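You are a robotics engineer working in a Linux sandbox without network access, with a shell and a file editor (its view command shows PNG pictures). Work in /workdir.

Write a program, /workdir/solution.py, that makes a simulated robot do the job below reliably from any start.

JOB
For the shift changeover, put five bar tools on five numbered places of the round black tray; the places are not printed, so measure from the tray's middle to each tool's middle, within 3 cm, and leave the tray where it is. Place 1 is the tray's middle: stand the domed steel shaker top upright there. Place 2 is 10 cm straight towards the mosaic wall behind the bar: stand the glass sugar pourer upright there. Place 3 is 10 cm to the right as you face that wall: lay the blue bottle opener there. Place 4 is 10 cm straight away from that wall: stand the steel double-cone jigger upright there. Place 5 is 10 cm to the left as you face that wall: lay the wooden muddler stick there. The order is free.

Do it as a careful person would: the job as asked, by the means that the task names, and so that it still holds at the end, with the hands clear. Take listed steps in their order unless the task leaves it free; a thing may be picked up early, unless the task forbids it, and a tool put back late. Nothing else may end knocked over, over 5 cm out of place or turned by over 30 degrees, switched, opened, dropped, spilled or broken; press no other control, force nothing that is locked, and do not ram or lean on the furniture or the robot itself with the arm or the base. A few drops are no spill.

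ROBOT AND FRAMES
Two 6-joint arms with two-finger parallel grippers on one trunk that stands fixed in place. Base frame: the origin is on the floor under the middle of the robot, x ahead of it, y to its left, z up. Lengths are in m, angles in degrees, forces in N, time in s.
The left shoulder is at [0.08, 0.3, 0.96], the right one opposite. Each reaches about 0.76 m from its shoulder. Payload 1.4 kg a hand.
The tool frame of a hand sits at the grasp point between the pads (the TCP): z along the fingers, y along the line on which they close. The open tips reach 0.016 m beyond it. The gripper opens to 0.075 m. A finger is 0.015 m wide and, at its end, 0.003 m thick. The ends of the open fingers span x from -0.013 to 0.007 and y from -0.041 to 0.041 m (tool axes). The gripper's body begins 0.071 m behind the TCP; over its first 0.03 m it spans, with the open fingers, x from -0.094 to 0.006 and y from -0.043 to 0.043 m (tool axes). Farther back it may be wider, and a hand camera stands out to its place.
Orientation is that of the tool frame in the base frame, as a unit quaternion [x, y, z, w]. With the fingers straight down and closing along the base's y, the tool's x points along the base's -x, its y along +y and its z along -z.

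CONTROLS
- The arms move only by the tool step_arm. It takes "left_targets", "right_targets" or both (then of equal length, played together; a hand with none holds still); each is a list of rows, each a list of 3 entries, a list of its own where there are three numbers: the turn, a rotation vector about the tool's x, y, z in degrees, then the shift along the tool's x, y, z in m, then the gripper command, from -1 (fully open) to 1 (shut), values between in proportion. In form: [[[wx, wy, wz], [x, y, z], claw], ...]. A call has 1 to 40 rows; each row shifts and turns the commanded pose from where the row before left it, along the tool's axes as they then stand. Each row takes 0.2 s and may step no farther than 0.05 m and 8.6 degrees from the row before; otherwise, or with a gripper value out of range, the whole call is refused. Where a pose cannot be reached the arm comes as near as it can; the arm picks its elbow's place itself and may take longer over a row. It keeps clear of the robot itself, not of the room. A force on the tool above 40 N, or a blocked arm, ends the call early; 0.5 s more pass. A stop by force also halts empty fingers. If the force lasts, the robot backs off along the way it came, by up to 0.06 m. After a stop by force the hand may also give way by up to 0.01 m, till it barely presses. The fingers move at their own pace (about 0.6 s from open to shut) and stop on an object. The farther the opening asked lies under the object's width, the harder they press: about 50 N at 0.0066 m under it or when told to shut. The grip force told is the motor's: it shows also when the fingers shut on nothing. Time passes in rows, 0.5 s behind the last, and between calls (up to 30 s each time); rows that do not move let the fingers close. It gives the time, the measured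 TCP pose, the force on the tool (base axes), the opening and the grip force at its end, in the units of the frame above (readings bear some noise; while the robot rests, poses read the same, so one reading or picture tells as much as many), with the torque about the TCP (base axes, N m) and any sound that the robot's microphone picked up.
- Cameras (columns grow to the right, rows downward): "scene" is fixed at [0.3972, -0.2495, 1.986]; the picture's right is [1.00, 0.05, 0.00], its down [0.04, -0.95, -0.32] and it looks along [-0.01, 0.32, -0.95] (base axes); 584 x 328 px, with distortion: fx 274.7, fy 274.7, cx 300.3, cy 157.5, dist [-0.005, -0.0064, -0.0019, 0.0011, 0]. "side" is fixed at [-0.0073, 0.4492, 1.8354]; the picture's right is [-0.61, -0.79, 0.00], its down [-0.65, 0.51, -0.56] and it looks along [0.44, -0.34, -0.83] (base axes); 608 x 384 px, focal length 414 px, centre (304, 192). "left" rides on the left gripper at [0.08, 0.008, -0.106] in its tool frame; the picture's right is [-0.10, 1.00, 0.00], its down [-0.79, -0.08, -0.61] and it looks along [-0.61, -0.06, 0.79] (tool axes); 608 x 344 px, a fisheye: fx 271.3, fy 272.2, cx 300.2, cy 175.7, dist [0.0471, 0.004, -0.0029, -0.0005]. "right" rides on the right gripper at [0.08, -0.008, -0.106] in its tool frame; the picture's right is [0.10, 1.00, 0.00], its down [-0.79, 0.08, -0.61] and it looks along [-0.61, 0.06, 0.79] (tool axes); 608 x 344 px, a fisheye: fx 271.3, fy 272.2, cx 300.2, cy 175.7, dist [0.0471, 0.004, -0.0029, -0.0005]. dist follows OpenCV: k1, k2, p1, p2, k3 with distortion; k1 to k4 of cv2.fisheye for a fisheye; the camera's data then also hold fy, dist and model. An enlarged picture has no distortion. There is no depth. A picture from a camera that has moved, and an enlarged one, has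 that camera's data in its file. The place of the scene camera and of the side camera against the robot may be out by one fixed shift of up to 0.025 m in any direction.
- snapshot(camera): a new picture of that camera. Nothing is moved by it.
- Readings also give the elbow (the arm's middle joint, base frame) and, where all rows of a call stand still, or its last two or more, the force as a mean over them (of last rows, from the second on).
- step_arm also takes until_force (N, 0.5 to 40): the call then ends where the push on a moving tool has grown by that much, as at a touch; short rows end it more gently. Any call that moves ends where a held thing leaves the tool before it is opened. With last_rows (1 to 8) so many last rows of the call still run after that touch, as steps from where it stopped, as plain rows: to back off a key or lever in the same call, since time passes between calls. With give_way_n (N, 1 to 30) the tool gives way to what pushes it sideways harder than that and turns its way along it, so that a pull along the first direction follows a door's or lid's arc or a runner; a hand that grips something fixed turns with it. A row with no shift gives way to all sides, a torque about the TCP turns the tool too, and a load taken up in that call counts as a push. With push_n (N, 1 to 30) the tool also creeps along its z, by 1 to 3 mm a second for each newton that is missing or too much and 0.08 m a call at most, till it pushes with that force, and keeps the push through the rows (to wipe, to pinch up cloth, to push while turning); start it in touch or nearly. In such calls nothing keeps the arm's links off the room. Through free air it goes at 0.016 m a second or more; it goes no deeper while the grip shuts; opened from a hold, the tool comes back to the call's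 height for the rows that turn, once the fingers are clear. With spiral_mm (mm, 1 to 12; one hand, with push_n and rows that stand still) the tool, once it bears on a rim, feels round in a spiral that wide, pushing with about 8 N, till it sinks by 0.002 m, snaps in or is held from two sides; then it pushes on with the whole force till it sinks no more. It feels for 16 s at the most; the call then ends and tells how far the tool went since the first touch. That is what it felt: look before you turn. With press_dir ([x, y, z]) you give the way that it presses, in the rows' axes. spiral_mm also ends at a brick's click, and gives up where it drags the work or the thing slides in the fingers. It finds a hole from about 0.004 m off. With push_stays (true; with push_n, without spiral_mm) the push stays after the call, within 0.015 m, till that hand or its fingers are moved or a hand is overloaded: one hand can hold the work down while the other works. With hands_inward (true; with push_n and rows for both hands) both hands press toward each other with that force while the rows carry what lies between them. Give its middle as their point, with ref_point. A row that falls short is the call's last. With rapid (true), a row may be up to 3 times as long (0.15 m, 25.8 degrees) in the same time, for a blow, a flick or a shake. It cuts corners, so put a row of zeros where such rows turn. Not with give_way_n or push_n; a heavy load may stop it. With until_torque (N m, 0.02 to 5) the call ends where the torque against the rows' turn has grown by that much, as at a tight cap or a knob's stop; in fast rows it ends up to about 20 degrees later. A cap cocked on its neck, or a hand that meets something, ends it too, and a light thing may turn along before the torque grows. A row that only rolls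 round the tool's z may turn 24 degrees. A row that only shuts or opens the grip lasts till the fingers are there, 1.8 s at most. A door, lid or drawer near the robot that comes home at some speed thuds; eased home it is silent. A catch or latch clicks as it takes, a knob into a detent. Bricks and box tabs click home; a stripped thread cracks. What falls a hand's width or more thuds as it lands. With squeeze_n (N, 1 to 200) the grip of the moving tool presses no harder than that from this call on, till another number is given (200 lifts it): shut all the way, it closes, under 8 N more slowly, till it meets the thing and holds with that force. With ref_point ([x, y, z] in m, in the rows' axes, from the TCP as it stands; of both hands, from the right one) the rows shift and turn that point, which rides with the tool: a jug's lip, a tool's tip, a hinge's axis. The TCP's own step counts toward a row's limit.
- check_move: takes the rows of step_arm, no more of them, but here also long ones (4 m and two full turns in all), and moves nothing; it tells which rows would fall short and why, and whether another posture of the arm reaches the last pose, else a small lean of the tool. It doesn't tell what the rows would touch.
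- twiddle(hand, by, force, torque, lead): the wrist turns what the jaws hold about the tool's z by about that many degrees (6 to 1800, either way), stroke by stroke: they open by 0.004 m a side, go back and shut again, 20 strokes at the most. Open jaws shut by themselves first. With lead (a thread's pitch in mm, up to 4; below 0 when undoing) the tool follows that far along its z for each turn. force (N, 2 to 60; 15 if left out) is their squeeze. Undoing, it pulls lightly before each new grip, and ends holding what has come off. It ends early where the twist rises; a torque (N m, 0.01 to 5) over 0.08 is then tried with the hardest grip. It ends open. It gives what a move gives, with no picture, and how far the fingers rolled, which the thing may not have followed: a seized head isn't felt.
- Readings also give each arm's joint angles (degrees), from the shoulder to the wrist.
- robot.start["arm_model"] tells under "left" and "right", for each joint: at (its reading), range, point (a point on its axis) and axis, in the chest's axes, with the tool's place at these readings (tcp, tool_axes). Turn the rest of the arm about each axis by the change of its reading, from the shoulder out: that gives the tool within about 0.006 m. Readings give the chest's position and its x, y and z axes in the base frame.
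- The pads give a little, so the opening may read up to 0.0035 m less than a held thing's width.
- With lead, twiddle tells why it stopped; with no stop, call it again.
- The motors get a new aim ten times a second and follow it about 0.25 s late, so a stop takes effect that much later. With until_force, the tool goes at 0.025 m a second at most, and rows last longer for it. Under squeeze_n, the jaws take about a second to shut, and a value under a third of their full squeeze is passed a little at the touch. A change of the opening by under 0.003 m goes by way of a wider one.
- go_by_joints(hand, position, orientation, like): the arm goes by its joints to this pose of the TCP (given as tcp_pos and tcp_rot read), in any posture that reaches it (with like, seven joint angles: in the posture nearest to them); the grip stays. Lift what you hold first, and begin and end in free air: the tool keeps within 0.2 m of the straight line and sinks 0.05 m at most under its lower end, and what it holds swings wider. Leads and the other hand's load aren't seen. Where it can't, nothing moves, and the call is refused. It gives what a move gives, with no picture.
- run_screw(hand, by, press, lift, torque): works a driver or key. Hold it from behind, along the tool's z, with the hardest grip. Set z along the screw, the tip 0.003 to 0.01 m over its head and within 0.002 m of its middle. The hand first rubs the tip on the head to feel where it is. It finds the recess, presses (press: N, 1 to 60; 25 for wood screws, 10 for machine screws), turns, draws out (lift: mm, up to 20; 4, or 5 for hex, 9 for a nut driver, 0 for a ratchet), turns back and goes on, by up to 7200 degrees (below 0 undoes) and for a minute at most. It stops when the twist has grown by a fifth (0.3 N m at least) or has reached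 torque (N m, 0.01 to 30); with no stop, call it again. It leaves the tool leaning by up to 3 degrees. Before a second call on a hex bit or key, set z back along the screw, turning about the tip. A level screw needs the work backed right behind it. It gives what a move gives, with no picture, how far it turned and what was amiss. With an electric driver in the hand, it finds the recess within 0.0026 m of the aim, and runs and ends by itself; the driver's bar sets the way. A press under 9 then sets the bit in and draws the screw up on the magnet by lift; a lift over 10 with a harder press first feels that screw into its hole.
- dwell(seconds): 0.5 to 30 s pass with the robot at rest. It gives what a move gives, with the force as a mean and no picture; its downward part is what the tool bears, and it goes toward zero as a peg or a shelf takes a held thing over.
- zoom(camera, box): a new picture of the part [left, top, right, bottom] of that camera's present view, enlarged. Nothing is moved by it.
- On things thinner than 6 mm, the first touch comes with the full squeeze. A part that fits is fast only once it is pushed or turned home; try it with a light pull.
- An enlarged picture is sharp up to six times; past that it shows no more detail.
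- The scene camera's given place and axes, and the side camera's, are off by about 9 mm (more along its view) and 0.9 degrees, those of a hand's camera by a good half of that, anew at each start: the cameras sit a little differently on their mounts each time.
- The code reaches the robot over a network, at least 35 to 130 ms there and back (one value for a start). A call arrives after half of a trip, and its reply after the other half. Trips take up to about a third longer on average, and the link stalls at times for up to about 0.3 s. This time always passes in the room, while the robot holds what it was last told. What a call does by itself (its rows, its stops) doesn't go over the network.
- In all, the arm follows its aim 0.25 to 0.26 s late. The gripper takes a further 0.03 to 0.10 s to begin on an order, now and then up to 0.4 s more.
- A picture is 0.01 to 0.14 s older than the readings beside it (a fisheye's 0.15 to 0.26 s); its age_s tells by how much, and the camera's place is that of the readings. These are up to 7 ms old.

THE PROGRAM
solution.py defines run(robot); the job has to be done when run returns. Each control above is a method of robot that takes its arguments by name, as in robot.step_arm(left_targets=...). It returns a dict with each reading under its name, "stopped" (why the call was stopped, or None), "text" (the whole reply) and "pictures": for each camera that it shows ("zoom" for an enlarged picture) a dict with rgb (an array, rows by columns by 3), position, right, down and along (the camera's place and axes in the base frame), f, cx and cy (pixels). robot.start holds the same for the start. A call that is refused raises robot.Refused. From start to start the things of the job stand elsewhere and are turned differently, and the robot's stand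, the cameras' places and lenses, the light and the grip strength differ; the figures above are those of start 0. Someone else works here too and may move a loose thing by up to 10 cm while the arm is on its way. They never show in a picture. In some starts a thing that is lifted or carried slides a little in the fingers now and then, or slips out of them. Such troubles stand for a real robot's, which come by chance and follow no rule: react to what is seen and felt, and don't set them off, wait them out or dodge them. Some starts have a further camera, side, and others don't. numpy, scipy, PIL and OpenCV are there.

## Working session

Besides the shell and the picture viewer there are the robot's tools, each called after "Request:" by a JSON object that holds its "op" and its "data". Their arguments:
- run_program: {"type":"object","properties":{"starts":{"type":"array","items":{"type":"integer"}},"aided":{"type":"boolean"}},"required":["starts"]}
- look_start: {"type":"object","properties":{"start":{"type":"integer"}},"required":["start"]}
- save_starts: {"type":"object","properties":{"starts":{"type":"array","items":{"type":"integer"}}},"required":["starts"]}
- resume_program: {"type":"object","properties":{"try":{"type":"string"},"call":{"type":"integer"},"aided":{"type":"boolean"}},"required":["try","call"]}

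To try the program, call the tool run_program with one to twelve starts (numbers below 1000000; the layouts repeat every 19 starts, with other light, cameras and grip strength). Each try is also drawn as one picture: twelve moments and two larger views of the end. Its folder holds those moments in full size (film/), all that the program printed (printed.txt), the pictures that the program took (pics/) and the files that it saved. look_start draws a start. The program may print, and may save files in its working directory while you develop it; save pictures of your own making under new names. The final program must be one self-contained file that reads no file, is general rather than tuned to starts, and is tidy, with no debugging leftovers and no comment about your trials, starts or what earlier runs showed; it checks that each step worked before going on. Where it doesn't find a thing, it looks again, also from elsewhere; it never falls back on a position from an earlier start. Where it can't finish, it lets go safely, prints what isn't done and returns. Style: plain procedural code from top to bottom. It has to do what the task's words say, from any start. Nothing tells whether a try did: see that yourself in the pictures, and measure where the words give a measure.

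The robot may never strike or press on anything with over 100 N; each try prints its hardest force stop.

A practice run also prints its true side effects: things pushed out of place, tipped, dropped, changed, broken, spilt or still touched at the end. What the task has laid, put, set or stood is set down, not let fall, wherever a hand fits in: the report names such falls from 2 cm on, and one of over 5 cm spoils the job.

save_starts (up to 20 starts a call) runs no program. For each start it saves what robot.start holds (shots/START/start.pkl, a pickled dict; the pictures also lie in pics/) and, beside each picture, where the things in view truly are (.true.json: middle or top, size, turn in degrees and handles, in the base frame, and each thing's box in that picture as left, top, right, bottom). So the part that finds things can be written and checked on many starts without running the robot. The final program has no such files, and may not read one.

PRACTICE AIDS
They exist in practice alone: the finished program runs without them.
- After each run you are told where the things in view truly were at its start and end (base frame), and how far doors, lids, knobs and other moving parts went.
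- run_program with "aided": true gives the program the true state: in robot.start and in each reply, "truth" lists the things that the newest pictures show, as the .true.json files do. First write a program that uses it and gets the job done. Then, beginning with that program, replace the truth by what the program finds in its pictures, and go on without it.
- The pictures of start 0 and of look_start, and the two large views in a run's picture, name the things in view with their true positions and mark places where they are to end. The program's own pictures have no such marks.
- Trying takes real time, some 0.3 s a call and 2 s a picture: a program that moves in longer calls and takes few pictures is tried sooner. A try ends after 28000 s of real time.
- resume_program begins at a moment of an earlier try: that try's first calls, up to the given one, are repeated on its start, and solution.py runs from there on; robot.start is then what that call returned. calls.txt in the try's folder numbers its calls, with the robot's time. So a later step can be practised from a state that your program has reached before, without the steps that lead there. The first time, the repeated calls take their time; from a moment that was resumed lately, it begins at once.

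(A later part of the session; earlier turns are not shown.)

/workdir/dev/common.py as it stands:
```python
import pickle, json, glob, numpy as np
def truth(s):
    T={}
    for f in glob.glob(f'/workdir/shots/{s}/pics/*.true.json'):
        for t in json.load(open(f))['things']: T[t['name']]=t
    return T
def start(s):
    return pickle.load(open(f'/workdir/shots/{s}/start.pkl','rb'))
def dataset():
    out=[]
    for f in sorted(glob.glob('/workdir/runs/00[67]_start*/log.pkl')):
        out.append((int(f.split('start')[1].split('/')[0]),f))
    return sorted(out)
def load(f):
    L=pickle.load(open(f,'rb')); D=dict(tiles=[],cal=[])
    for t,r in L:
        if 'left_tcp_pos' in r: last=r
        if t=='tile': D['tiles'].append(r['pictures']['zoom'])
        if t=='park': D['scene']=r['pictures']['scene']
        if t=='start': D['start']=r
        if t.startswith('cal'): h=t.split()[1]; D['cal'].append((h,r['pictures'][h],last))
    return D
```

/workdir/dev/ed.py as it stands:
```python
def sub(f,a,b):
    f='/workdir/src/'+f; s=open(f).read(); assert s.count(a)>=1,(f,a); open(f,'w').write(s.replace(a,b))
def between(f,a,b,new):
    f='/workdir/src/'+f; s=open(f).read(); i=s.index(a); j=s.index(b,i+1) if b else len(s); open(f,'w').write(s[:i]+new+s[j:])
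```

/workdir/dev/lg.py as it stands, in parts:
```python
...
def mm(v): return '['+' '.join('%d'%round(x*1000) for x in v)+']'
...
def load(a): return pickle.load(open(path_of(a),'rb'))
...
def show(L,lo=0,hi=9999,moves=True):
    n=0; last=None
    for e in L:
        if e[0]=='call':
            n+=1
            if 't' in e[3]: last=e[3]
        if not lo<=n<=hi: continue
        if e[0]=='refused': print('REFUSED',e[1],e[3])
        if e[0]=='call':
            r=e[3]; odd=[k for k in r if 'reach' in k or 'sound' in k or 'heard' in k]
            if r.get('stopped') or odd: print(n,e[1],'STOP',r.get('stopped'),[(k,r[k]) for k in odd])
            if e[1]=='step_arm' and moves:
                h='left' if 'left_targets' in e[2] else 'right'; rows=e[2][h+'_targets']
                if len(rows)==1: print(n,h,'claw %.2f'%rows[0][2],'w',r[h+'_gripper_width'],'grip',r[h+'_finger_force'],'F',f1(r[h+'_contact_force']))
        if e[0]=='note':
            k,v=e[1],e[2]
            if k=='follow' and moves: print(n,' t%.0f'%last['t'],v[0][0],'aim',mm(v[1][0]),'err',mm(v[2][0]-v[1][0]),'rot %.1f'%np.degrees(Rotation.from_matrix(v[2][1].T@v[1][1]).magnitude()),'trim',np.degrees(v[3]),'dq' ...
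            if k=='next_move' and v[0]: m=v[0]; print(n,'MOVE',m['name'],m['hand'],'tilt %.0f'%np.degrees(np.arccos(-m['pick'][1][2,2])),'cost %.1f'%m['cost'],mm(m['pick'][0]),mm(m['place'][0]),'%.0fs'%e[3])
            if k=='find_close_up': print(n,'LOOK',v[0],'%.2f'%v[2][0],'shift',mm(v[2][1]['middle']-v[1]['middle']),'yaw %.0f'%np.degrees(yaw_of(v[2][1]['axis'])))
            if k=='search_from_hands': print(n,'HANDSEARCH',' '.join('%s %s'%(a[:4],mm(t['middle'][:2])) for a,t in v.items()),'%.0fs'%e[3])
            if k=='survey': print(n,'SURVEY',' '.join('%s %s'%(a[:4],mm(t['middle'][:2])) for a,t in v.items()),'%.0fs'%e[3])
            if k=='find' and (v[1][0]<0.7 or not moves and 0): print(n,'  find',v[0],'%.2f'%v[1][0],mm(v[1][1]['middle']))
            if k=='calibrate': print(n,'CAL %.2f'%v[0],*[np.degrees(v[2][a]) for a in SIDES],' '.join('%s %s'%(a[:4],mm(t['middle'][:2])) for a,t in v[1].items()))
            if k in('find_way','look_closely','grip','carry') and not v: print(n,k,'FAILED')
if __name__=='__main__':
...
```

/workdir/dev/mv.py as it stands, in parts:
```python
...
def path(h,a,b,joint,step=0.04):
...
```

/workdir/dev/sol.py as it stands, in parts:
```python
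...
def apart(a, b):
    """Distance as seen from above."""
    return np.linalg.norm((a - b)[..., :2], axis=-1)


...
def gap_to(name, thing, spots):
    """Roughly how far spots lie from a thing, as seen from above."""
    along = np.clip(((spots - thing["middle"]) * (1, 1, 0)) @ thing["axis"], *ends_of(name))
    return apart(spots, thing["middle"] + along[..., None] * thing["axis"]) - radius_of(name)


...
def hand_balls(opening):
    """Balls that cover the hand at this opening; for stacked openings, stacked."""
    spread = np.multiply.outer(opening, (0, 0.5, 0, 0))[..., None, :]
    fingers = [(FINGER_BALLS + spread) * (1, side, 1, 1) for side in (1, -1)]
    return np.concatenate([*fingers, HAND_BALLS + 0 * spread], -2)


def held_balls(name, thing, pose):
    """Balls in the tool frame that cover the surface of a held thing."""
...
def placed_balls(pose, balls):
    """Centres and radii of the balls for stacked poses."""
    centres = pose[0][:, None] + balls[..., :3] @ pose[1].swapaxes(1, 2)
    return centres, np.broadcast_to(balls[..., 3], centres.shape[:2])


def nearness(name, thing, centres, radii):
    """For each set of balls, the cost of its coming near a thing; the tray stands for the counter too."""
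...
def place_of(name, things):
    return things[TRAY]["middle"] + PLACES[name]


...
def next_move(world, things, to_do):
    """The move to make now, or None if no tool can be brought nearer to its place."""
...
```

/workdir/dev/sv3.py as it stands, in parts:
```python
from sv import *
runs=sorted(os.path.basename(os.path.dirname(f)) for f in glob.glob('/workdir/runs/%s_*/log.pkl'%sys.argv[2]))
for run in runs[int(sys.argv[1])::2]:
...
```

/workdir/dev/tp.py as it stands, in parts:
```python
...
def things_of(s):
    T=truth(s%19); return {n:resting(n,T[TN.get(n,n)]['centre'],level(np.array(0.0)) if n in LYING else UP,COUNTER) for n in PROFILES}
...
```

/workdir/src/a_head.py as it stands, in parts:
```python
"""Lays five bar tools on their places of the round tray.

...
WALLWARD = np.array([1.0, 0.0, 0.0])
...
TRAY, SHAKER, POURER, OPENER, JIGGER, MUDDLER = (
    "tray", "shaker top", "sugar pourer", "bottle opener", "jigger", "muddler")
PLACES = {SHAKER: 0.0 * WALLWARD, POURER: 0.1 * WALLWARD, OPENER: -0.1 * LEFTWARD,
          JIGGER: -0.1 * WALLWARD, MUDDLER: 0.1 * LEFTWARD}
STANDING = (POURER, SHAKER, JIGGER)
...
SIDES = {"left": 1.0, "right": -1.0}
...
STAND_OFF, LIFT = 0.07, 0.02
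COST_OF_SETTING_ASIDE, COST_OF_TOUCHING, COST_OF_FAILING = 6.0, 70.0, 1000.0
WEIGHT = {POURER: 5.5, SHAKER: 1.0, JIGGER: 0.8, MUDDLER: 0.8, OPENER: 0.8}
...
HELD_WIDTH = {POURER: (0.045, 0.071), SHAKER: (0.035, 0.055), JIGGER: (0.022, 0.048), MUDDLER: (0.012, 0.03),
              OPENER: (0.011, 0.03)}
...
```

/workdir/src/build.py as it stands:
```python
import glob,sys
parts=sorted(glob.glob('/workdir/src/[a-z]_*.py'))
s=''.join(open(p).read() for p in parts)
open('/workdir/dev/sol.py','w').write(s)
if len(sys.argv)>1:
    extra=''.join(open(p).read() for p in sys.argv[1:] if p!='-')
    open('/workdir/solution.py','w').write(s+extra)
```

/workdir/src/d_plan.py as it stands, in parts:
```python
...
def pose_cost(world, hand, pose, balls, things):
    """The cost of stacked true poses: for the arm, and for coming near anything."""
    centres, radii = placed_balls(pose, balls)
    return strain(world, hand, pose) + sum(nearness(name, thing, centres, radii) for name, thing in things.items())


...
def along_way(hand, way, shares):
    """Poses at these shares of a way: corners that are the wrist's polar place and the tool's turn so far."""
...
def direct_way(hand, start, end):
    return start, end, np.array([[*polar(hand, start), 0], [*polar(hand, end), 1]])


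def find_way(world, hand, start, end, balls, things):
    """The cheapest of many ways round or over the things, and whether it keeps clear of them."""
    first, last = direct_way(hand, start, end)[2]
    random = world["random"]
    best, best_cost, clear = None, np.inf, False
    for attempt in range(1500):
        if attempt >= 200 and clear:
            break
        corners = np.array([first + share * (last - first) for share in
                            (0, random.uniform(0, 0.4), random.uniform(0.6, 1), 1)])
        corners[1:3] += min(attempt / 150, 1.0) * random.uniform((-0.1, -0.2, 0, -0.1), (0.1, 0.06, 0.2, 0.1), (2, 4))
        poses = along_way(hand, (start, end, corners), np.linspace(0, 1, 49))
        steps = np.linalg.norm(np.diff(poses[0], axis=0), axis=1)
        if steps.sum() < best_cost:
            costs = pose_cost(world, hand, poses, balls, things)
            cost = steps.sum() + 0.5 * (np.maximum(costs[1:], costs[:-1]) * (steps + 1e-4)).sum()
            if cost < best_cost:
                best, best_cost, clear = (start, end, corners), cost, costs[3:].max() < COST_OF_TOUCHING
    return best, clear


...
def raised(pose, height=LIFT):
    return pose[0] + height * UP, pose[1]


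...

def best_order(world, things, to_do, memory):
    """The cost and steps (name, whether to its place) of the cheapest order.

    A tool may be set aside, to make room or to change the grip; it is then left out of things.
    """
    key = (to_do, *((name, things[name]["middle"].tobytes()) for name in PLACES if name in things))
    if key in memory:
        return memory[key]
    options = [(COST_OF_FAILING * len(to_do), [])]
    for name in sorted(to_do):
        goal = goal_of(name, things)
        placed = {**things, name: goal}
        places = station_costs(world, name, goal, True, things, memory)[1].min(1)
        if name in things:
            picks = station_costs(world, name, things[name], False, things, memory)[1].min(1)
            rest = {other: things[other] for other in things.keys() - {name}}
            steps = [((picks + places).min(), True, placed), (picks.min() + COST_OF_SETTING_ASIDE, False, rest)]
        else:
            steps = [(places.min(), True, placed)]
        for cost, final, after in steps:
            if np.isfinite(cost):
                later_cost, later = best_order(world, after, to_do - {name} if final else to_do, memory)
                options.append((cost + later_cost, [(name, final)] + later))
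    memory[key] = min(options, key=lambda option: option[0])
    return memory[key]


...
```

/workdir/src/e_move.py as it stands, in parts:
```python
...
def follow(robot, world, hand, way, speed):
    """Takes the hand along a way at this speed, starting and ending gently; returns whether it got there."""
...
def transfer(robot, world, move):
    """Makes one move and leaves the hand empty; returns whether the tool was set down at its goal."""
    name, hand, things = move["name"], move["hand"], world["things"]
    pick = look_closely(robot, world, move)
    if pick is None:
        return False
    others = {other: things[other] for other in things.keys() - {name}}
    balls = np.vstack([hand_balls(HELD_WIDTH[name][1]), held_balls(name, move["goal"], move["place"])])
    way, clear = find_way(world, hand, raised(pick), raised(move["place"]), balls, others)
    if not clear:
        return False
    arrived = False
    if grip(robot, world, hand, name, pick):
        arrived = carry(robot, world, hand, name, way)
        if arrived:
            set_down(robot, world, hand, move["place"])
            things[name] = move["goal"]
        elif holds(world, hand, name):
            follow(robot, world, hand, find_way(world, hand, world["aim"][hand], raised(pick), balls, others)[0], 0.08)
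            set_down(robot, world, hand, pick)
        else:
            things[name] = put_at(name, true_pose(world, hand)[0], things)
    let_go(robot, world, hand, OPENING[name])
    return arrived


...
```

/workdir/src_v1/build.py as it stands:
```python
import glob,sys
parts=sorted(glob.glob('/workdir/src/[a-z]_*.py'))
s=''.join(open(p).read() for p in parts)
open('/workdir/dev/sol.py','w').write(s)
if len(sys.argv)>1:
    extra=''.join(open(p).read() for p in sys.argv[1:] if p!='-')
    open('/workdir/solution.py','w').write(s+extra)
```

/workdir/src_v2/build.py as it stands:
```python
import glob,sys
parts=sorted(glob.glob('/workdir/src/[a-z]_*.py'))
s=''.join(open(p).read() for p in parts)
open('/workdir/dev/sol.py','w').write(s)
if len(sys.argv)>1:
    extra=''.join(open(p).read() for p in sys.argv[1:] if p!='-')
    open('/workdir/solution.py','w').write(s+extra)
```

```bash
cd /workdir; cp -r src src_v3; cd dev; cat > st.py <<'E'
"""batch summary"""
from lg import *
import os
NM={'round tray':TRAY}
for f in sorted(glob.glob('/workdir/runs/%s_*/log.pkl'%sys.argv[1]),key=lambda f:(f.split('/')[3][:3],int(f.split('start')[1].split('/')[0]))):
    L=pickle.load(open(f,'rb')); n=0; ev=[]; T={}; moves=0; cur=''; low=1; T0=None
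    for e in L:
        if e[0]=='refused': ev.append('REFUSED '+e[3][:60])
        if e[0]=='call':
            n+=1; r=e[3]
            for t in r.get('truth') or []: T[NM.get(t['name'],t['name'])]=t
            if r.get('stopped'): ev.append('%d %s: %s'%(n,cur,r['stopped'][:62].replace('stopped in ','')))
            for k in r:
                if 'reach' in k or 'sound' in k or 'hear' in k: ev.append('%d %s %s'%(n,k[:30],str(r[k])[:30]))
        if e[0]=='note':
            k,v=e[1],e[2]
            if k=='next_move' and v[0]: moves+=1; cur=v[0]['name'][:4]
            if k=='find_close_up':
                d=v[2][1]['middle']-v[1]['middle']
                if v[2][0]<.42 or np.linalg.norm(d)>.014: ev.append('%d look %s %.2f %s'%(n,cur,v[2][0],mm(d)))
            if k=='search_from_hands': ev.append('%d HANDSEARCH'%n)
            if k in('calibrate','find_way','grip','carry') and not (v[0] if k=='calibrate' else v): ev.append('%d %s %s FAILED'%(n,cur,k))
    if T:
        err={a:np.hypot(*(np.array(T[a]['centre'])-T[TRAY]['centre']-PLACES[a])[:2]) for a in PLACES}
        s='worst %2d %s'%(1000*max(err.values()),max(err,key=err.get)[:4])+''.join(' TILT '+a for a in PLACES if T[a]['tilt']>3)
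    else: s=''
    print(f.split('/')[3],'moves',moves,s,' | '.join(ev))
E
python st.py 019; python st.py '01[78]'
```

```text
019_start38 moves 5 worst 14 jigg 
019_start39 moves 5 worst  6 mudd 
019_start40 moves 5 worst  8 mudd 
019_start41 moves 6 worst  8 suga TILT muddler 61 mudd: row 9 (left hand): the held thing left the tool; th | 61 mudd carry FAILED
019_start42 moves 6 worst  8 mudd 
019_start43 moves 5 worst  6 jigg 61 suga: row 10 (right hand): the arm was blocked; the comma
019_start44 moves 5 worst  6 mudd 
019_start45 moves 5 worst  8 mudd 
019_start46 moves 5 worst 12 mudd 
019_start47 moves 5 worst 11 jigg 101 look bott 0.63 [14 6 -7]
019_start48 moves 5 worst  6 suga 100 look shak 0.39 [-2 -1 -1]
019_start49 moves 5 worst  8 suga 97 look bott 0.35 [2 3 0]
017_start2 moves 6 worst 14 suga TILT bottle opener 39 bott: row 13 (right hand): the held thing left the tool;  | 39 bott carry FAILED | 98 look shak 0.38 [-4 1 0] | 142 look suga 0.49 [16 9 4]
017_start4 moves 6 worst  7 mudd 73 look suga 0.41 [5 -1 5]
017_start5 moves 5 worst 16 jigg 105 look shak 0.39 [-5 -6 5]
017_start6 moves 5 worst  7 mudd 80 look suga 0.41 [3 6 0] | 103 look shak 0.41 [-1 2 0]
017_start7 moves 5 worst  8 mudd 30 look suga 0.42 [2 6 3] | 116 look shak 0.37 [0 -1 8]
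017_start11 moves 6 worst  8 mudd 73 look suga 0.38 [2 8 5] | 94 look shak 0.35 [5 -5 0] | 115 look bott 0.39 [8 4 -4]
018_start8 moves 5 worst  8 mudd 103 look shak 0.37 [3 3 0]
018_start12 moves 5 worst 11 jigg 79 look bott 0.65 [11 4 -9] | 104 look shak 0.34 [3 4 0]
018_start13 moves 7 worst 18 bott 32 look shak 0.09 [-9 9 0] | 44 look suga 0.29 [0 6 3] | 69 look shak 0.34 [-12 -1 -1]
018_start15 moves 6 worst  8 jigg 30 look bott 0.49 [12 3 -8] | 74 look suga 0.30 [5 -19 -3] | 80 suga: row 10 (left hand): the held thing left the tool; t | 80 suga carry FAILED | 93 look suga 0.38 [-1 -5 9] | 114 look shak 0.34 [-3 0 8]
018_start16 moves 6 worst  9 suga 106 look shak 0.07 [-3 7 1]
018_start18 moves 5 worst 16 suga 120 look suga 0.53 [17 18 3]
018_start19 moves 5 worst 11 suga 82 look shak 0.40 [-3 1 0] | 130 look suga 0.30 [-2 -2 4]
018_start20 moves 6 worst  9 mudd 32 look jigg 0.41 [-2 -1 0] | 103 look suga 0.43 [17 14 3]
```

```bash
cd /workdir/dev; python lg.py 019_start43 50 68 | cut -c1-230; python lg.py 019_start42 | grep -v find; python lg.py 019_start41 52 66 | cut -c1-230; python - <<'E'
from lg import *
for r in('017_start2','019_start41'):
    L=load(r); print([(t['name'],t['tilt'],t['centre'],t['size']) for t in [e for e in L if e[0]=='call'][-1][3]['truth'] if t['tilt']])
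E
```

```text
51 SURVEY tray [546 147] mudd [545 245] bott [520 -371] suga [629 -247] shak [481 -109] jigg [583 561] 3s
51 MOVE sugar pourer right tilt 81 cost 1.9 [629 -247 1019] [646 147 1024] 1s
52  t137 r aim [568 -247 1054] err [-4 -1 -3] rot 0.5 trim [0. 0. 0. 0. 0. 0.] dq [-0.2 -0.6  1.  -0.1  0.3  0.4] F [-4 -1 -1] w 75.0 
53 LOOK sugar pourer 0.47 shift [-5 -4 -3] yaw 0
54  t140 r aim [576 -251 1043] err [0 2 1] rot 0.4 trim [ 0.2  0.6 -1.   0.1 -0.3 -0.4] dq [ 0.1 -0.7  0.5  0.9 -0.   0.4] F [-4 1 0] w 75.0 
55  t141 r aim [602 -251 1029] err [1 0 0] rot 0.4 trim [-0.1  0.7 -0.5 -0.9  0.  -0.4] dq [ 0.3 -0.5  0.7  0.2 -0.3  0.3] F [-5 1 1] w 75.0 
56  t143 r aim [624 -251 1016] err [0 -1 3] rot 0.4 trim [-0.3  0.5 -0.7 -0.2  0.3 -0.3] dq [ 0.  -0.7  0.7  0.   0.   0.2] F [-5 1 -0] w 75.0 
57  t145 r aim [624 -251 1016] err [1 0 0] rot 0.3 trim [-0.   0.7 -0.7 -0.  -0.  -0.2] dq [-0.1 -0.6  0.7 -0.2  0.4  0.1] F [-2 -0 -0] w 75.0 
58 right claw 1.00 w 0.0535 grip 58.9 F [-3 0 0]
59  t148 r aim [624 -251 1016] err [1 0 3] rot 0.3 trim [0. 0. 0. 0. 0. 0.] dq [-0.1  1.2  0.4  3.2  0.2 -0. ] F [3 0 -2] w 53.5 
60  t155 r aim [646 147 1044] err [-1 -5 12] rot 1.2 trim [0. 0. 0. 0. 0. 0.] dq [-0.2  1.   2.7  4.6 -0.5  0.3] F [-8 -7 -5] w 53.5 
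61 step_arm STOP stopped in row 10 (right hand): the arm was blocked; the commanded pose is now the measured one []
61  t158 r aim [646 147 1021] err [3 2 9] rot 1.5 trim [0. 0. 0. 0. 0. 0.] dq [0. 0. 0. 0. 0. 0.] F [0 -0 -1] w 53.5 FAILED
62  t160 r aim [646 147 1012] err [3 2 17] rot 2.7 trim [0. 0. 0. 0. 0. 0.] dq [-0.1 -0.1 -1.2 -1.3  0.   0.3] F [5 4 2] w 53.5 
63  t161 r aim [649 148 1029] err [0 0 1] rot 0.3 trim [0. 0. 0. 0. 0. 0.] dq [-0.  -0.1 -0.1  0.4  0.   0.2] F [4 2 1] w 53.5 
64 right claw -1.00 w 0.075 grip 0.0 F [-2 -2 0]
65  t165 r aim [601 108 1061] err [0 3 -8] rot 1.0 trim [0. 0. 0. 0. 0. 0.] dq [ 0.2  0.8 -0.4  0.6 -0.  -0. ] F [4 4 1] w 75.0 
66  t174 r aim [98 -576 1109] err [1 3 -2] rot 0.8 trim [0. 0. 0. 0. 0. 0.] dq [-0.2 -0.4  0.6  0.   0.8  0.2] F [1 4 -5] w 75.0 
13 SURVEY tray [559 278] mudd [448 578] bott [478 -199] suga [683 -66] shak [475 -42] jigg [566 684] 22s
29 CAL 1.00 [-0.1  0.  -0.  -2.5  2.1  6.2] [-0.   0.1  0.   2.4 -0.4 -0.3] tray [543 273] mudd [429 574] bott [464 -208] suga [671 -70] shak [460 -49] jigg [549 680]
29 MOVE sugar pourer left tilt 81 cost 1.9 [671 -70 1020] [643 273 1024] 1s
31 LOOK sugar pourer 0.63 shift [3 2 5] yaw 0
51 SURVEY tray [543 273] mudd [430 574] bott [465 -207] suga [648 266] shak [460 -49] jigg [548 680] 2s
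51 MOVE bottle opener right tilt 36 cost 7.9 [414 -209 920] [402 23 920] 3s
53 LOOK bottle opener 0.55 shift [5 1 -4] yaw -2
73 SURVEY tray [543 273] mudd [430 574] bott [450 22] suga [648 266] shak [460 -50] jigg [548 680] 3s
73 MOVE muddler left tilt 33 cost 0.6 [430 574 920] [543 367 924] 1s
75 LOOK muddler 0.87 shift [1 1 1] yaw -0
95 SURVEY tray [543 273] mudd [541 365] bott [450 22] suga [648 266] shak [460 -50] jigg [548 680] 3s
95 MOVE shaker top left tilt 39 cost 0.3 [460 -50 973] [543 273 978] 1s
97 LOOK shaker top 0.47 shift [2 -2 0] yaw 0
117 SURVEY tray [543 273] mudd [541 365] bott [450 22] suga [648 266] shak [544 266] jigg [548 680] 2s
117 MOVE bottle opener left tilt 33 cost 2.1 [424 21 920] [517 173 924] 0s
119 LOOK bottle opener 0.61 shift [1 -1 0] yaw 3
139 SURVEY tray [543 273] mudd [541 365] bott [548 170] suga [648 266] shak [544 266] jigg [548 680] 3s
139 MOVE jigger left tilt 54 cost 0.8 [548 680 972] [443 273 976] 0s
141 LOOK jigger 0.68 shift [-1 6 4] yaw 0
161 SURVEY tray [543 273] mudd [541 365] bott [548 170] suga [648 266] shak [544 266] jigg [443 276] 3s
53 SURVEY tray [514 79] mudd [559 306] bott [518 -23] suga [649 -160] shak [409 -198] jigg [465 423] 3s
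53 MOVE muddler left tilt 27 cost 1.8 [559 306 920] [514 173 924] 1s
54  t145 l aim [536 306 986] err [-5 0 2] rot 0.3 trim [0. 0. 0. 0. 0. 0.] dq [ 0.2 -1.   1.1  0.2 -0.3  0.1] F [-7 1 -2] w 37.8 
55 LOOK muddler 0.88 shift [-2 0 1] yaw -0
56  t149 l aim [538 306 973] err [5 0 5] rot 0.9 trim [-0.2  1.  -1.1 -0.2  0.3 -0.1] dq [ 0.1 -0.3 -1.1  0.7 -0.1 -0.1] F [5 0 4] w 37.8 
57  t151 l aim [548 306 945] err [-1 0 0] rot 0.2 trim [-0.1  0.3  1.1 -0.7  0.1  0.1] dq [ 0.  -0.7 -0.2  0.3  0.1 -0.1] F [0 -1 3] w 37.8 
58  t153 l aim [557 306 921] err [1 0 1] rot 0.2 trim [-0.   0.7  0.2 -0.3 -0.1  0.1] dq [-0.  -0.7 -0.6  0.4  0.2 -0. ] F [0 0 2] w 37.8 
59 left claw 1.00 w 0.0167 grip 57.5 F [-2 0 1]
60  t156 l aim [557 306 921] err [1 0 1] rot 0.2 trim [0. 0. 0. 0. 0. 0.] dq [-0.   0.4 -0.4  0.4  0.2  0.1] F [-3 -1 -2] w 16.7 
61 step_arm STOP stopped in row 9 (left hand): the held thing left the tool; the commanded pose is now the measured one []
61  t158 l aim [514 173 944] err [-1 58 38] rot 0.9 trim [0. 0. 0. 0. 0. 0.] dq [0. 0. 0. 0. 0. 0.] F [-3 1 -2] w 0.1 FAILED
61 carry FAILED
62  t160 l aim [514 231 983] err [0 1 0] rot 0.3 trim [0. 0. 0. 0. 0. 0.] dq [ 0.1  0.   0.  -0.   0.1 -0.1] F [-1 0 -0] w 0.1 
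63 left claw -0.23 w 0.0463 grip 0.0 F [-2 1 -0]
64  t163 l aim [490 231 1049] err [2 2 -7] rot 0.6 trim [0. 0. 0. 0. 0. 0.] dq [ 0.4  0.6  0.6 -0.6 -0.1  0.3] F [1 1 -2] w 46.3 
65  t170 l aim [74 613 1130] err [0 -1 -2] rot 0.5 trim [0. 0. 0. 0. 0. 0.] dq [-0.1 -0.   0.4  0.1  0.3 -0.1] F [1 -2 -2] w 46.3 
[('bottle opener', 18, [0.478, 0.026, 0.915], [0.14, 0.041, 0.023])]
[('muddler', 36, [0.514, 0.174, 0.918], [0.205, 0.028, 0.028])]
```

```bash
cd /workdir/dev; cat > sl.py <<'E'
from lg import *
for f in sorted(glob.glob('/workdir/runs/%s_*/log.pkl'%sys.argv[1]),key=lambda f:(f.split('/')[3][:3],int(f.split('start')[1].split('/')[0]))):
    L=pickle.load(open(f,'rb')); out=[]; z=None; zs=[]
    for e in L:
        if e[0]=='note' and e[1]=='next_move' and e[2][0]: m=e[2][0]; z=None
        if e[0]=='note' and e[1]=='follow': last=e[2][2][0][2]
        if e[0]=='note' and e[1]=='grip': z=last
        if e[0]=='call' and e[1]=='step_arm' and z is not None:
            rows=list(e[2].values())[0]
            if len(rows)==1 and rows[0][2]<1: out.append('%s %3d'%(m['name'][:4],1000*(last-z-m['place'][0][2]+m['pick'][0][2]))); z=None
    print(f.split('/')[3].ljust(12),' | '.join(out))
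E
python sl.py '01[789]'
```

```text
017_start2   bott 110 | bott   3 | mudd   0 | shak   4 | jigg   1 | suga   7
017_start4   bott   3 | mudd  -1 | suga  -1 | shak  -1 | bott   0 | jigg  -3
017_start5   mudd   1 | suga  10 | bott   7 | shak  -1 | jigg   0
017_start6   mudd   0 | bott   2 | suga   5 | shak   2 | jigg   0
017_start7   suga   3 | bott   3 | jigg   0 | mudd   0 | shak  -1
017_start11  mudd   0 | shak   4 | suga   3 | shak   2 | bott   1 | jigg   0
018_start8   bott   3 | mudd   1 | suga   6 | shak   3 | jigg  -1
018_start12  mudd   0 | suga   4 | bott   3 | shak   7 | jigg   0
018_start13  suga   4 | shak   6 | bott   3 | jigg   0 | shak   0 | mudd   0
018_start15  bott   4 | mudd   0 | suga  99 | suga  -3 | shak   0 | jigg   0
018_start16  bott   0 | jigg   1 | mudd   0 | shak   0 | suga   1
018_start18  bott   3 | mudd   0 | shak   4 | jigg   2 | suga   4
018_start19  bott   1 | mudd   0 | shak   2 | jigg   0 | suga   6
018_start20  jigg   0 | mudd   0 | shak   2 | suga   2 | bott   2 | suga   0
019_start38  bott   1 | mudd  -1 | shak   2 | jigg  -2 | suga   4
019_start39  bott   1 | jigg   1 | mudd   0 | shak   3 | suga   0
019_start40  bott   2 | mudd   0 | shak   3 | jigg   0 | suga   4
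019_start41  bott   3 | mudd  56 | mudd   0 | shak   3 | jigg   0 | suga   5
019_start42  suga  -1 | bott   2 | mudd  -2 | shak  -1 | bott   0 | jigg  -3
019_start43  mudd   0 | suga   8 | bott   7 | shak  -3 | jigg   2
019_start44  bott   2 | mudd   0 | suga   4 | shak   4 | jigg   0
019_start45  suga   3 | bott   3 | jigg   0 | mudd   0 | shak  -2
019_start46  bott   2 | mudd   0 | suga   5 | shak   3 | jigg   1
019_start47  mudd   0 | shak   6 | suga   6 | bott   3 | jigg   1
019_start48  bott   0 | mudd   1 | suga   1 | shak   1 | jigg   2
019_start49  mudd   0 | shak   5 | suga   1 | bott   2 | jigg   0
```

```bash
cd /workdir/dev; cat > /tmp/e.py <<'E'
import sys; sys.path.insert(0,'/workdir/dev')
from ed import *
between('d_plan.py','def find_way(','# ----','''def find_way(world, hand, start, end, balls, things, keep_low=False):
    """The cheapest of many ways round or over the things, and whether it keeps clear of them."""
    first, last = direct_way(hand, start, end)[2]
    random = world["random"]
    best, best_cost, clear = None, np.inf, False
    for attempt in range(2000):
        if attempt >= 400 and clear:
            break
        if attempt >= 200 and attempt % (4 if clear else 2):
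            corners = best[2] + random.normal(0, (0.04, 0.012, 0.008, 0.04), (4, 4)) * [[0], [1], [1], [0]]
        else:
            corners = first + np.c_[[0, random.uniform(0, 0.4), random.uniform(0.6, 1), 1]] * (last - first)
            corners[1:3] += min(attempt / 150, 1.0) * random.uniform((-0.1, -0.2, 0, -0.1), (0.1, 0.06, 0.2, 0.1), (2, 4))
        poses = along_way(hand, (start, end, corners), np.linspace(0, 1, 49))
        steps = np.linalg.norm(np.diff(poses[0], axis=0), axis=1)
        if steps.sum() < best_cost:
            costs = pose_cost(world, hand, poses, balls, things)
            heights = keep_low * np.maximum(poses[0][:, 2] - end[0][2], 0)
            cost = steps.sum() + (0.5 * np.maximum(costs[1:], costs[:-1]) + 16 * heights[1:]) @ (steps + 1e-4)
            if cost < best_cost:
                best, best_cost, clear = (start, end, corners), cost, costs[3:].max() < COST_OF_TOUCHING
    return best, clear


''')
sub('e_move.py','raised(move["place"]), balls, others)','raised(move["place"]), balls, others, keep_low=True)')
sub('e_move.py','''            follow(robot, world, hand, find_way(world, hand, world["aim"][hand], raised(pick), balls, others)[0], 0.08)
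''','''            back, _ = find_way(world, hand, world["aim"][hand], raised(pick), balls, others, keep_low=True)
            follow(robot, world, hand, back, 0.08)
''')
E
python /tmp/e.py; cd ../src; python build.py; cd ../dev; cat tp.py
```

```text
from sol import *
from common import *
import time,sys
TN={TRAY:'round tray'}
def things_of(s):
    T=truth(s%19); return {n:resting(n,T[TN.get(n,n)]['centre'],level(np.array(0.0)) if n in LYING else UP,COUNTER) for n in PROFILES}
def desc(m,things):
    R,R2=m['pick'][1],m['place'][1]
    return '%s %s t%d y%d>%d c%.1f'%(m['name'][:4],m['hand'][0],*np.degrees([np.arccos(-R[2,2]),yaw_of(R[:,1])-np.pi/2,yaw_of(R2[:,1])-np.pi/2]).round(),m['cost'])+('' if apart(m['goal']['middle'],place_of(m['name'],things))<.008 else ' ASIDE%s'%(m['goal']['middle']-things[TRAY]['middle'])[:2].round(2))
def simulate(world,things):
    out=[]
    for k in range(12):
        to_do=frozenset(n for n in PLACES if apart(things[n]['middle'],place_of(n,things))>.015)
        if not to_do: return True,out
        m=next_move(world,things,to_do)
        if m is None: break
        out.append(desc(m,things)); things={**things,m['name']:m['goal']}
    return False,out+['FAIL %s'%set(to_do)]
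if __name__=='__main__':
  for s in range(int(sys.argv[1]),19,2):
    world=dict(fixes={h:np.zeros(6) for h in SIDES},random=np.random.default_rng(0)); t0=time.time()
    print(s,' | '.join(simulate(world,things_of(s))[1]),'%.0fs'%(time.time()-t0),flush=True)
```

```bash
cd /workdir/dev; sed -i 's/random=np.random.default_rng(0)); t0/random=np.random.default_rng(0),misses={n:[] for n in PLACES}); t0/' tp.py; cat > tw.py <<'E'
from tp import *
def gap_of(c): # invert nearness
    g=np.linspace(.035,-.02,200); return np.interp(c,(np.maximum(0.035-g,0)/0.012)**2+(np.maximum(0.008-g,0)/0.001)**2,g)
for s in range(int(sys.argv[1]),19,2):
    world=dict(fixes={h:np.zeros(6) for h in SIDES},random=np.random.default_rng(0),misses={n:[] for n in PLACES}); things=things_of(s); out=[]
    for k in range(8):
        to_do=frozenset(n for n in PLACES if apart(things[n]['middle'],place_of(n,things))>.015)
        m=next_move(world,things,to_do)
        if m is None: break
        n=m['name']; others={o:things[o] for o in things if o!=n}; balls=np.vstack([hand_balls(HELD_WIDTH[n][1]),held_balls(n,m['goal'],m['place'])]); o=n[:2]
        for low in (False,True):
            t0=time.time(); w,clear=find_way(world,m['hand'],raised(m['pick']),raised(m['place']),balls,others,low); t0=time.time()-t0
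            P=along_way(m['hand'],w,np.linspace(0,1,121)); C=placed_balls(P,balls)
            o+=' h%d r%d o%d L%d%s'%(1000*(P[0][:,2].max()-m['pick'][0][2]),1000*gap_of(nearness(TRAY,things[TRAY],*C)[15:-15].max()),1000*min(gap_of(nearness(a,others[a],*C).max()) for a in others if a!=TRAY),100*np.linalg.norm(np.diff(P[0],axis=0),axis=1).sum(),'' if clear else '!')
        out.append(o); things={**things,n:m['goal']}
    print(s,' | '.join(out),'%.1fs'%t0,flush=True)
E
python tw.py 0 > o0 & python tw.py 1 > o1; wait; cat o0 o1
```

```text
0 bo h181 r35 o26 L49 h174 r35 o20 L44 | mu h58 r20 o35 L29 h62 r16 o35 L29 | sh h88 r35 o30 L35 h65 r30 o28 L34 | ji h69 r35 o31 L54 h76 r26 o27 L55 | su h82 r28 o25 L32 h74 r25 o23 L31 1.9s
2 bo h153 r35 o30 L52 h138 r32 o21 L51 | mu h53 r19 o35 L21 h58 r17 o35 L21 | sh h77 r33 o29 L32 h67 r24 o28 L31 | ji h70 r35 o31 L50 h76 r24 o25 L52 | su h72 r28 o25 L39 h78 r27 o25 L39 1.8s
4 mu h59 r20 o35 L26 h63 r19 o35 L25 | bo h126 r35 o19 L38 h120 r35 o16 L34 | su h65 r31 o35 L36 h56 r28 o35 L36 | sh h67 r35 o17 L38 h70 r29 o16 L37 | bo h74 r27 o35 L21 h70 r26 o35 L21 | ji h71 r35 o32 L44 h78 r25 o25 L45 1.5s
6 bo h130 r33 o31 L47 h133 r30 o22 L45 | mu h56 r18 o35 L16 h56 r11 o35 L14 | su h77 r31 o31 L32 h62 r27 o28 L31 | sh h67 r30 o27 L29 h64 r26 o27 L29 | ji h64 r35 o32 L42 h71 r25 o28 L42 2.0s
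8 bo h136 r35 o28 L42 h120 r32 o24 L41 | mu h56 r20 o35 L19 h59 r18 o35 L18 | su h83 r31 o30 L30 h66 r25 o29 L28 | sh h74 r29 o27 L29 h63 r24 o27 L28 | ji h66 r31 o29 L35 h62 r32 o27 L35 1.5s
10 bo h132 r30 o28 L40 h126 r28 o27 L37 | mu h58 r16 o35 L19 h62 r18 o35 L19 | su h74 r35 o31 L40 h74 r27 o27 L39 | sh h61 r29 o27 L30 h67 r28 o27 L30 | ji h67 r33 o31 L45 h72 r26 o24 L46 1.8s
12 mu h58 r20 o35 L25 h63 r19 o35 L25 | su h72 r29 o29 L39 h67 r22 o33 L39 | bo h133 r31 o32 L44 h130 r22 o25 L41 | sh h65 r29 o27 L31 h61 r33 o27 L32 | ji h68 r32 o29 L50 h71 r21 o26 L50 1.6s
14 bo h135 r28 o31 L44 h129 r29 o24 L41 | mu h58 r17 o35 L23 h58 r19 o35 L23 | sh h79 r30 o30 L30 h70 r27 o28 L29 | ji h72 r33 o28 L45 h72 r24 o27 L46 | su h67 r28 o25 L30 h64 r26 o25 L29 1.4s
16 bo h139 r33 o27 L45 h77 r24 o29 L47 | ji h62 r32 o34 L44 h66 r28 o35 L45 | mu h60 r20 o35 L23 h54 r16 o35 L21 | sh h75 r31 o30 L31 h74 r33 o26 L31 | su h70 r29 o25 L35 h69 r27 o25 L34 1.6s
18 bo h134 r27 o31 L44 h88 r21 o30 L57 | mu h57 r20 o35 L29 h53 r13 o35 L27 | sh h80 r30 o29 L30 h68 r25 o29 L29 | ji h66 r32 o30 L49 h67 r28 o30 L49 | su h61 r23 o25 L27 h59 r23 o25 L27 1.6s
1 ji h62 r30 o30 L27 h62 r27 o30 L26 | mu h58 r18 o35 L23 h59 r18 o35 L23 | sh h70 r29 o35 L29 h60 r28 o35 L28 | su h65 r24 o25 L27 h55 r25 o25 L26 | bo h72 r26 o35 L42 h72 r19 o35 L41 1.5s
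3 bo h125 r29 o33 L44 h69 r18 o19 L38 | mu h59 r22 o35 L19 h56 r19 o35 L17 | sh h70 r34 o34 L32 h65 r28 o30 L31 | ji h68 r35 o32 L36 h69 r24 o30 L37 | su h75 r30 o25 L27 h60 r25 o25 L26 1.2s
5 mu h60 r18 o35 L19 h58 r17 o35 L19 | su h103 r33 o31 L44 h65 r22 o29 L43 | bo h128 r31 o30 L50 h139 r32 o22 L49 | sh h86 r30 o27 L30 h62 r27 o27 L29 | ji h65 r32 o31 L45 h74 r26 o25 L46 1.7s
7 su h68 r28 o35 L29 h68 r20 o35 L28 | bo h92 r25 o32 L46 h77 r21 o21 L44 | ji h66 r34 o27 L41 h62 r26 o25 L40 | mu h66 r21 o35 L26 h58 r19 o35 L25 | sh h80 r35 o26 L35 h58 r24 o24 L33 1.4s
9 mu h59 r19 o35 L25 h56 r15 o35 L23 | sh h65 r31 o32 L35 h68 r25 o35 L36 | su h61 r27 o25 L32 h59 r25 o25 L31 | bo h65 r20 o35 L38 h70 r20 o35 L38 | ji h71 r33 o31 L48 h63 r29 o26 L47 1.7s
11 mu h58 r17 o35 L23 h52 r17 o35 L22 | sh h63 r31 o35 L29 h57 r27 o35 L28 | su h67 r28 o25 L29 h60 r24 o25 L29 | bo h71 r21 o35 L37 h74 r17 o35 L37 | ji h73 r30 o29 L51 h70 r23 o24 L51 1.4s
13 bo h146 r35 o27 L47 h122 r26 o24 L44 | su h78 r28 o33 L32 h72 r26 o27 L31 | sh h64 r34 o27 L32 h66 r30 o27 L32 | ji h61 r34 o31 L41 h59 r33 o29 L40 | mu h58 r20 o29 L21 h59 r16 o29 L20 2.0s
15 bo h188 r35 o30 L56 h176 r35 o18 L53 | mu h59 r23 o35 L18 h56 r19 o35 L16 | su h72 r28 o35 L34 h70 r30 o26 L33 | sh h67 r35 o27 L35 h62 r30 o27 L34 | ji h77 r33 o32 L48 h67 r24 o24 L47 1.4s
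17 bo h88 r21 o25 L27 h70 r23 o22 L26 | mu h59 r20 o35 L18 h56 r20 o35 L18 | sh h66 r27 o35 L29 h61 r19 o27 L27 | ji h70 r35 o29 L50 h75 r25 o26 L50 | su h75 r25 o25 L34 h66 r24 o25 L33 1.3s
```

```bash
cd /workdir/dev; cat > /tmp/e.py <<'E'
import sys; sys.path.insert(0,'/workdir/dev')
from ed import *
sub('d_plan.py','''            costs = pose_cost(world, hand, poses, balls, things)
            heights = keep_low * np.maximum(poses[0][:, 2] - end[0][2], 0)
            cost = steps.sum() + (0.5 * np.maximum(costs[1:], costs[:-1]) + 16 * heights[1:]) @ (steps + 1e-4)
''','''            costs = pose_cost(world, hand, poses, balls, things)
            too_high = np.maximum(poses[0][1:, 2] - end[0][2] - 0.028, 0) * keep_low
            cost = steps.sum() + (0.5 * np.maximum(costs[1:], costs[:-1]) + 25 * too_high) @ (steps + 1e-4)
''')
sub('d_plan.py','''def best_order(''','''def in_the_way(name, goal, things):
    """How many standing things a tool, or the hand behind it, would pass over on the straight way to a goal."""
    swept = np.linspace(things[name]["middle"], goal["middle"], 12) + np.linspace(-0.1, 0.03, 5)[:, None, None] * WALLWARD
    return sum(gap_to(other, things[other], swept).min() < 0.02 for other in things.keys() & STANDING - {name})


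def best_order(''')
sub('d_plan.py','''            steps = [((picks + places).min(), True, placed), (picks.min() + COST_OF_SETTING_ASIDE, False, rest)]
''','''            steps = [((picks + places).min() + in_the_way(name, goal, things), True, placed),
                     (picks.min() + COST_OF_SETTING_ASIDE, False, rest)]
''')
sub('d_plan.py','things.keys() & STANDING - {name}','(things.keys() - {name}) & set(STANDING)')
E
python /tmp/e.py; cd ../src; python build.py; cd ../dev; sed -i 's/for low in (False,True)/for low in (True,)/; s/o=n\[:2\]/o=n[:2]+" c%.1f"%m["cost"]/' tw.py; python tw.py 0 > o0 & python tw.py 1 > o1; wait; cat o0 o1
```

```text
0 mu c0.5 h54 r20 o35 L29 | sh c0.4 h59 r28 o25 L33 | ji c0.2 h67 r27 o28 L53 | su c1.1 h57 r24 o23 L29 | bo c1.2 h68 r22 o35 L32 1.3s
2 mu c0.5 h57 r19 o35 L21 | sh c0.5 h62 r27 o35 L29 | bo c1.4 h69 r22 o35 L47 | ji c0.6 h65 r29 o29 L50 | su c1.2 h64 r24 o25 L38 1.4s
4 mu c0.6 h54 r19 o35 L26 | bo c8.6 h120 r35 o18 L34 | su c1.8 h56 r28 o35 L36 | sh c0.3 h61 r28 o17 L37 | bo c1.2 h66 r26 o35 L21 | ji c0.6 h62 r29 o29 L43 1.3s
6 mu c10.0 h61 r16 o35 L15 | su c1.4 h56 r30 o31 L31 | sh c0.5 h57 r28 o27 L28 | bo c1.3 h65 r21 o35 L41 | ji c0.2 h66 r29 o30 L41 1.3s
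8 mu c0.6 h54 r17 o35 L17 | sh c0.7 h54 r28 o35 L27 | su c2.3 h59 r27 o25 L27 | bo c1.5 h63 r23 o35 L28 | ji c0.3 h61 r29 o28 L35 1.5s
10 mu c3.9 h54 r15 o35 L18 | su c1.0 h58 r28 o32 L39 | sh c0.3 h59 r29 o27 L29 | bo c1.2 h69 r24 o35 L31 | ji c0.5 h61 r28 o27 L45 1.3s
12 su c1.8 h58 r27 o27 L38 | mu c0.5 h54 r19 o35 L25 | sh c0.7 h62 r27 o27 L30 | bo c1.4 h67 r20 o35 L36 | ji c0.7 h64 r26 o28 L50 1.4s
14 mu c1.3 h57 r19 o35 L23 | sh c0.6 h55 r25 o35 L27 | bo c1.4 h69 r23 o31 L37 | ji c0.2 h66 r28 o24 L46 | su c1.5 h55 r25 o25 L29 1.2s
16 mu c2.3 h56 r16 o35 L21 | sh c0.3 h59 r29 o35 L29 | bo c1.2 h67 r22 o35 L37 | ji c0.3 h62 r28 o25 L45 | su c0.9 h57 r21 o25 L34 1.2s
18 mu c0.7 h55 r20 o35 L29 | su c1.6 h55 r27 o34 L28 | sh c0.4 h55 r27 o26 L28 | bo c1.3 h65 r21 o35 L38 | ji c0.5 h62 r26 o28 L49 1.5s
1 ji c0.1 h58 r26 o30 L26 | mu c0.6 h55 r18 o35 L24 | su c2.0 h56 r26 o35 L27 | sh c0.8 h56 r27 o27 L28 | bo c1.3 h65 r24 o35 L41 1.4s
3 mu c1.8 h57 r18 o35 L17 | su c1.3 h55 r26 o35 L27 | sh c0.5 h57 r28 o27 L31 | bo c1.3 h67 r19 o35 L38 | ji c0.1 h67 r27 o30 L36 1.0s
5 mu c0.6 h54 r20 o35 L19 | su c2.5 h60 r28 o31 L42 | sh c0.4 h56 r29 o27 L28 | bo c2.0 h66 r21 o35 L44 | ji c0.4 h64 r26 o27 L45 1.0s
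7 ji c0.2 h55 r25 o26 L40 | mu c0.8 h58 r20 o35 L26 | su c6.5 h55 r25 o35 L28 | sh c1.5 h60 r28 o27 L33 | bo c3.1 h65 r25 o35 L43 1.9s
9 mu c1.9 h58 r21 o35 L25 | sh c0.7 h61 r27 o35 L35 | su c1.5 h60 r25 o25 L31 | bo c1.7 h67 r19 o35 L37 | ji c0.9 h62 r29 o29 L48 1.7s
11 mu c1.8 h55 r18 o35 L23 | sh c18.8 h54 r28 o35 L30 | su c7.5 h55 r27 o35 L31 | sh c0.6 h20 r35 o27 L9 | bo c8.9 h64 r24 o35 L37 | ji c1.2 h66 r28 o28 L51 1.5s
13 sh c10.9 h53 r24 o29 L72 | su c3.8 h57 r26 o35 L30 | bo c2.1 h61 r18 o35 L32 | ji c0.7 h62 r27 o29 L40 | mu c2.0 h56 r19 o35 L21 | sh c0.3 h67 r26 o23 L42 2.3s
15 mu c3.2 h59 r20 o35 L17 | su c1.3 h59 r26 o35 L32 | sh c0.6 h58 r28 o27 L33 | bo c1.7 h64 r22 o35 L42 | ji c0.2 h64 r28 o28 L48 1.8s
17 mu c0.5 h54 r19 o35 L18 | su c1.3 h57 r28 o26 L34 | sh c0.3 h56 r25 o27 L27 | bo c1.4 h61 r20 o35 L24 | ji c0.2 h62 r26 o28 L50 1.4s
```

```bash
cd /workdir/src; sed -i 's/COST_OF_FAILING = 6.0, 70.0/COST_OF_FAILING = 8.0, 70.0/' a_head.py; python build.py; python build.py ../dev/wrap.py; cd ../dev; python tp.py 0 > o0 & python tp.py 1 > o1; wait; cat o0 o1 | grep -E "ASIDE|FAIL"
```

```text
4 bott r t36 y0>0 c9.2 ASIDE[-0.09 -0.25] | mudd l t30 y0>0 c0.6 | suga l t78 y-30>0 c1.8 | shak l t39 y-40>0 c0.3 | bott l t27 y0>0 c1.2 | jigg l t51 y40>0 c0.6 10s
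```

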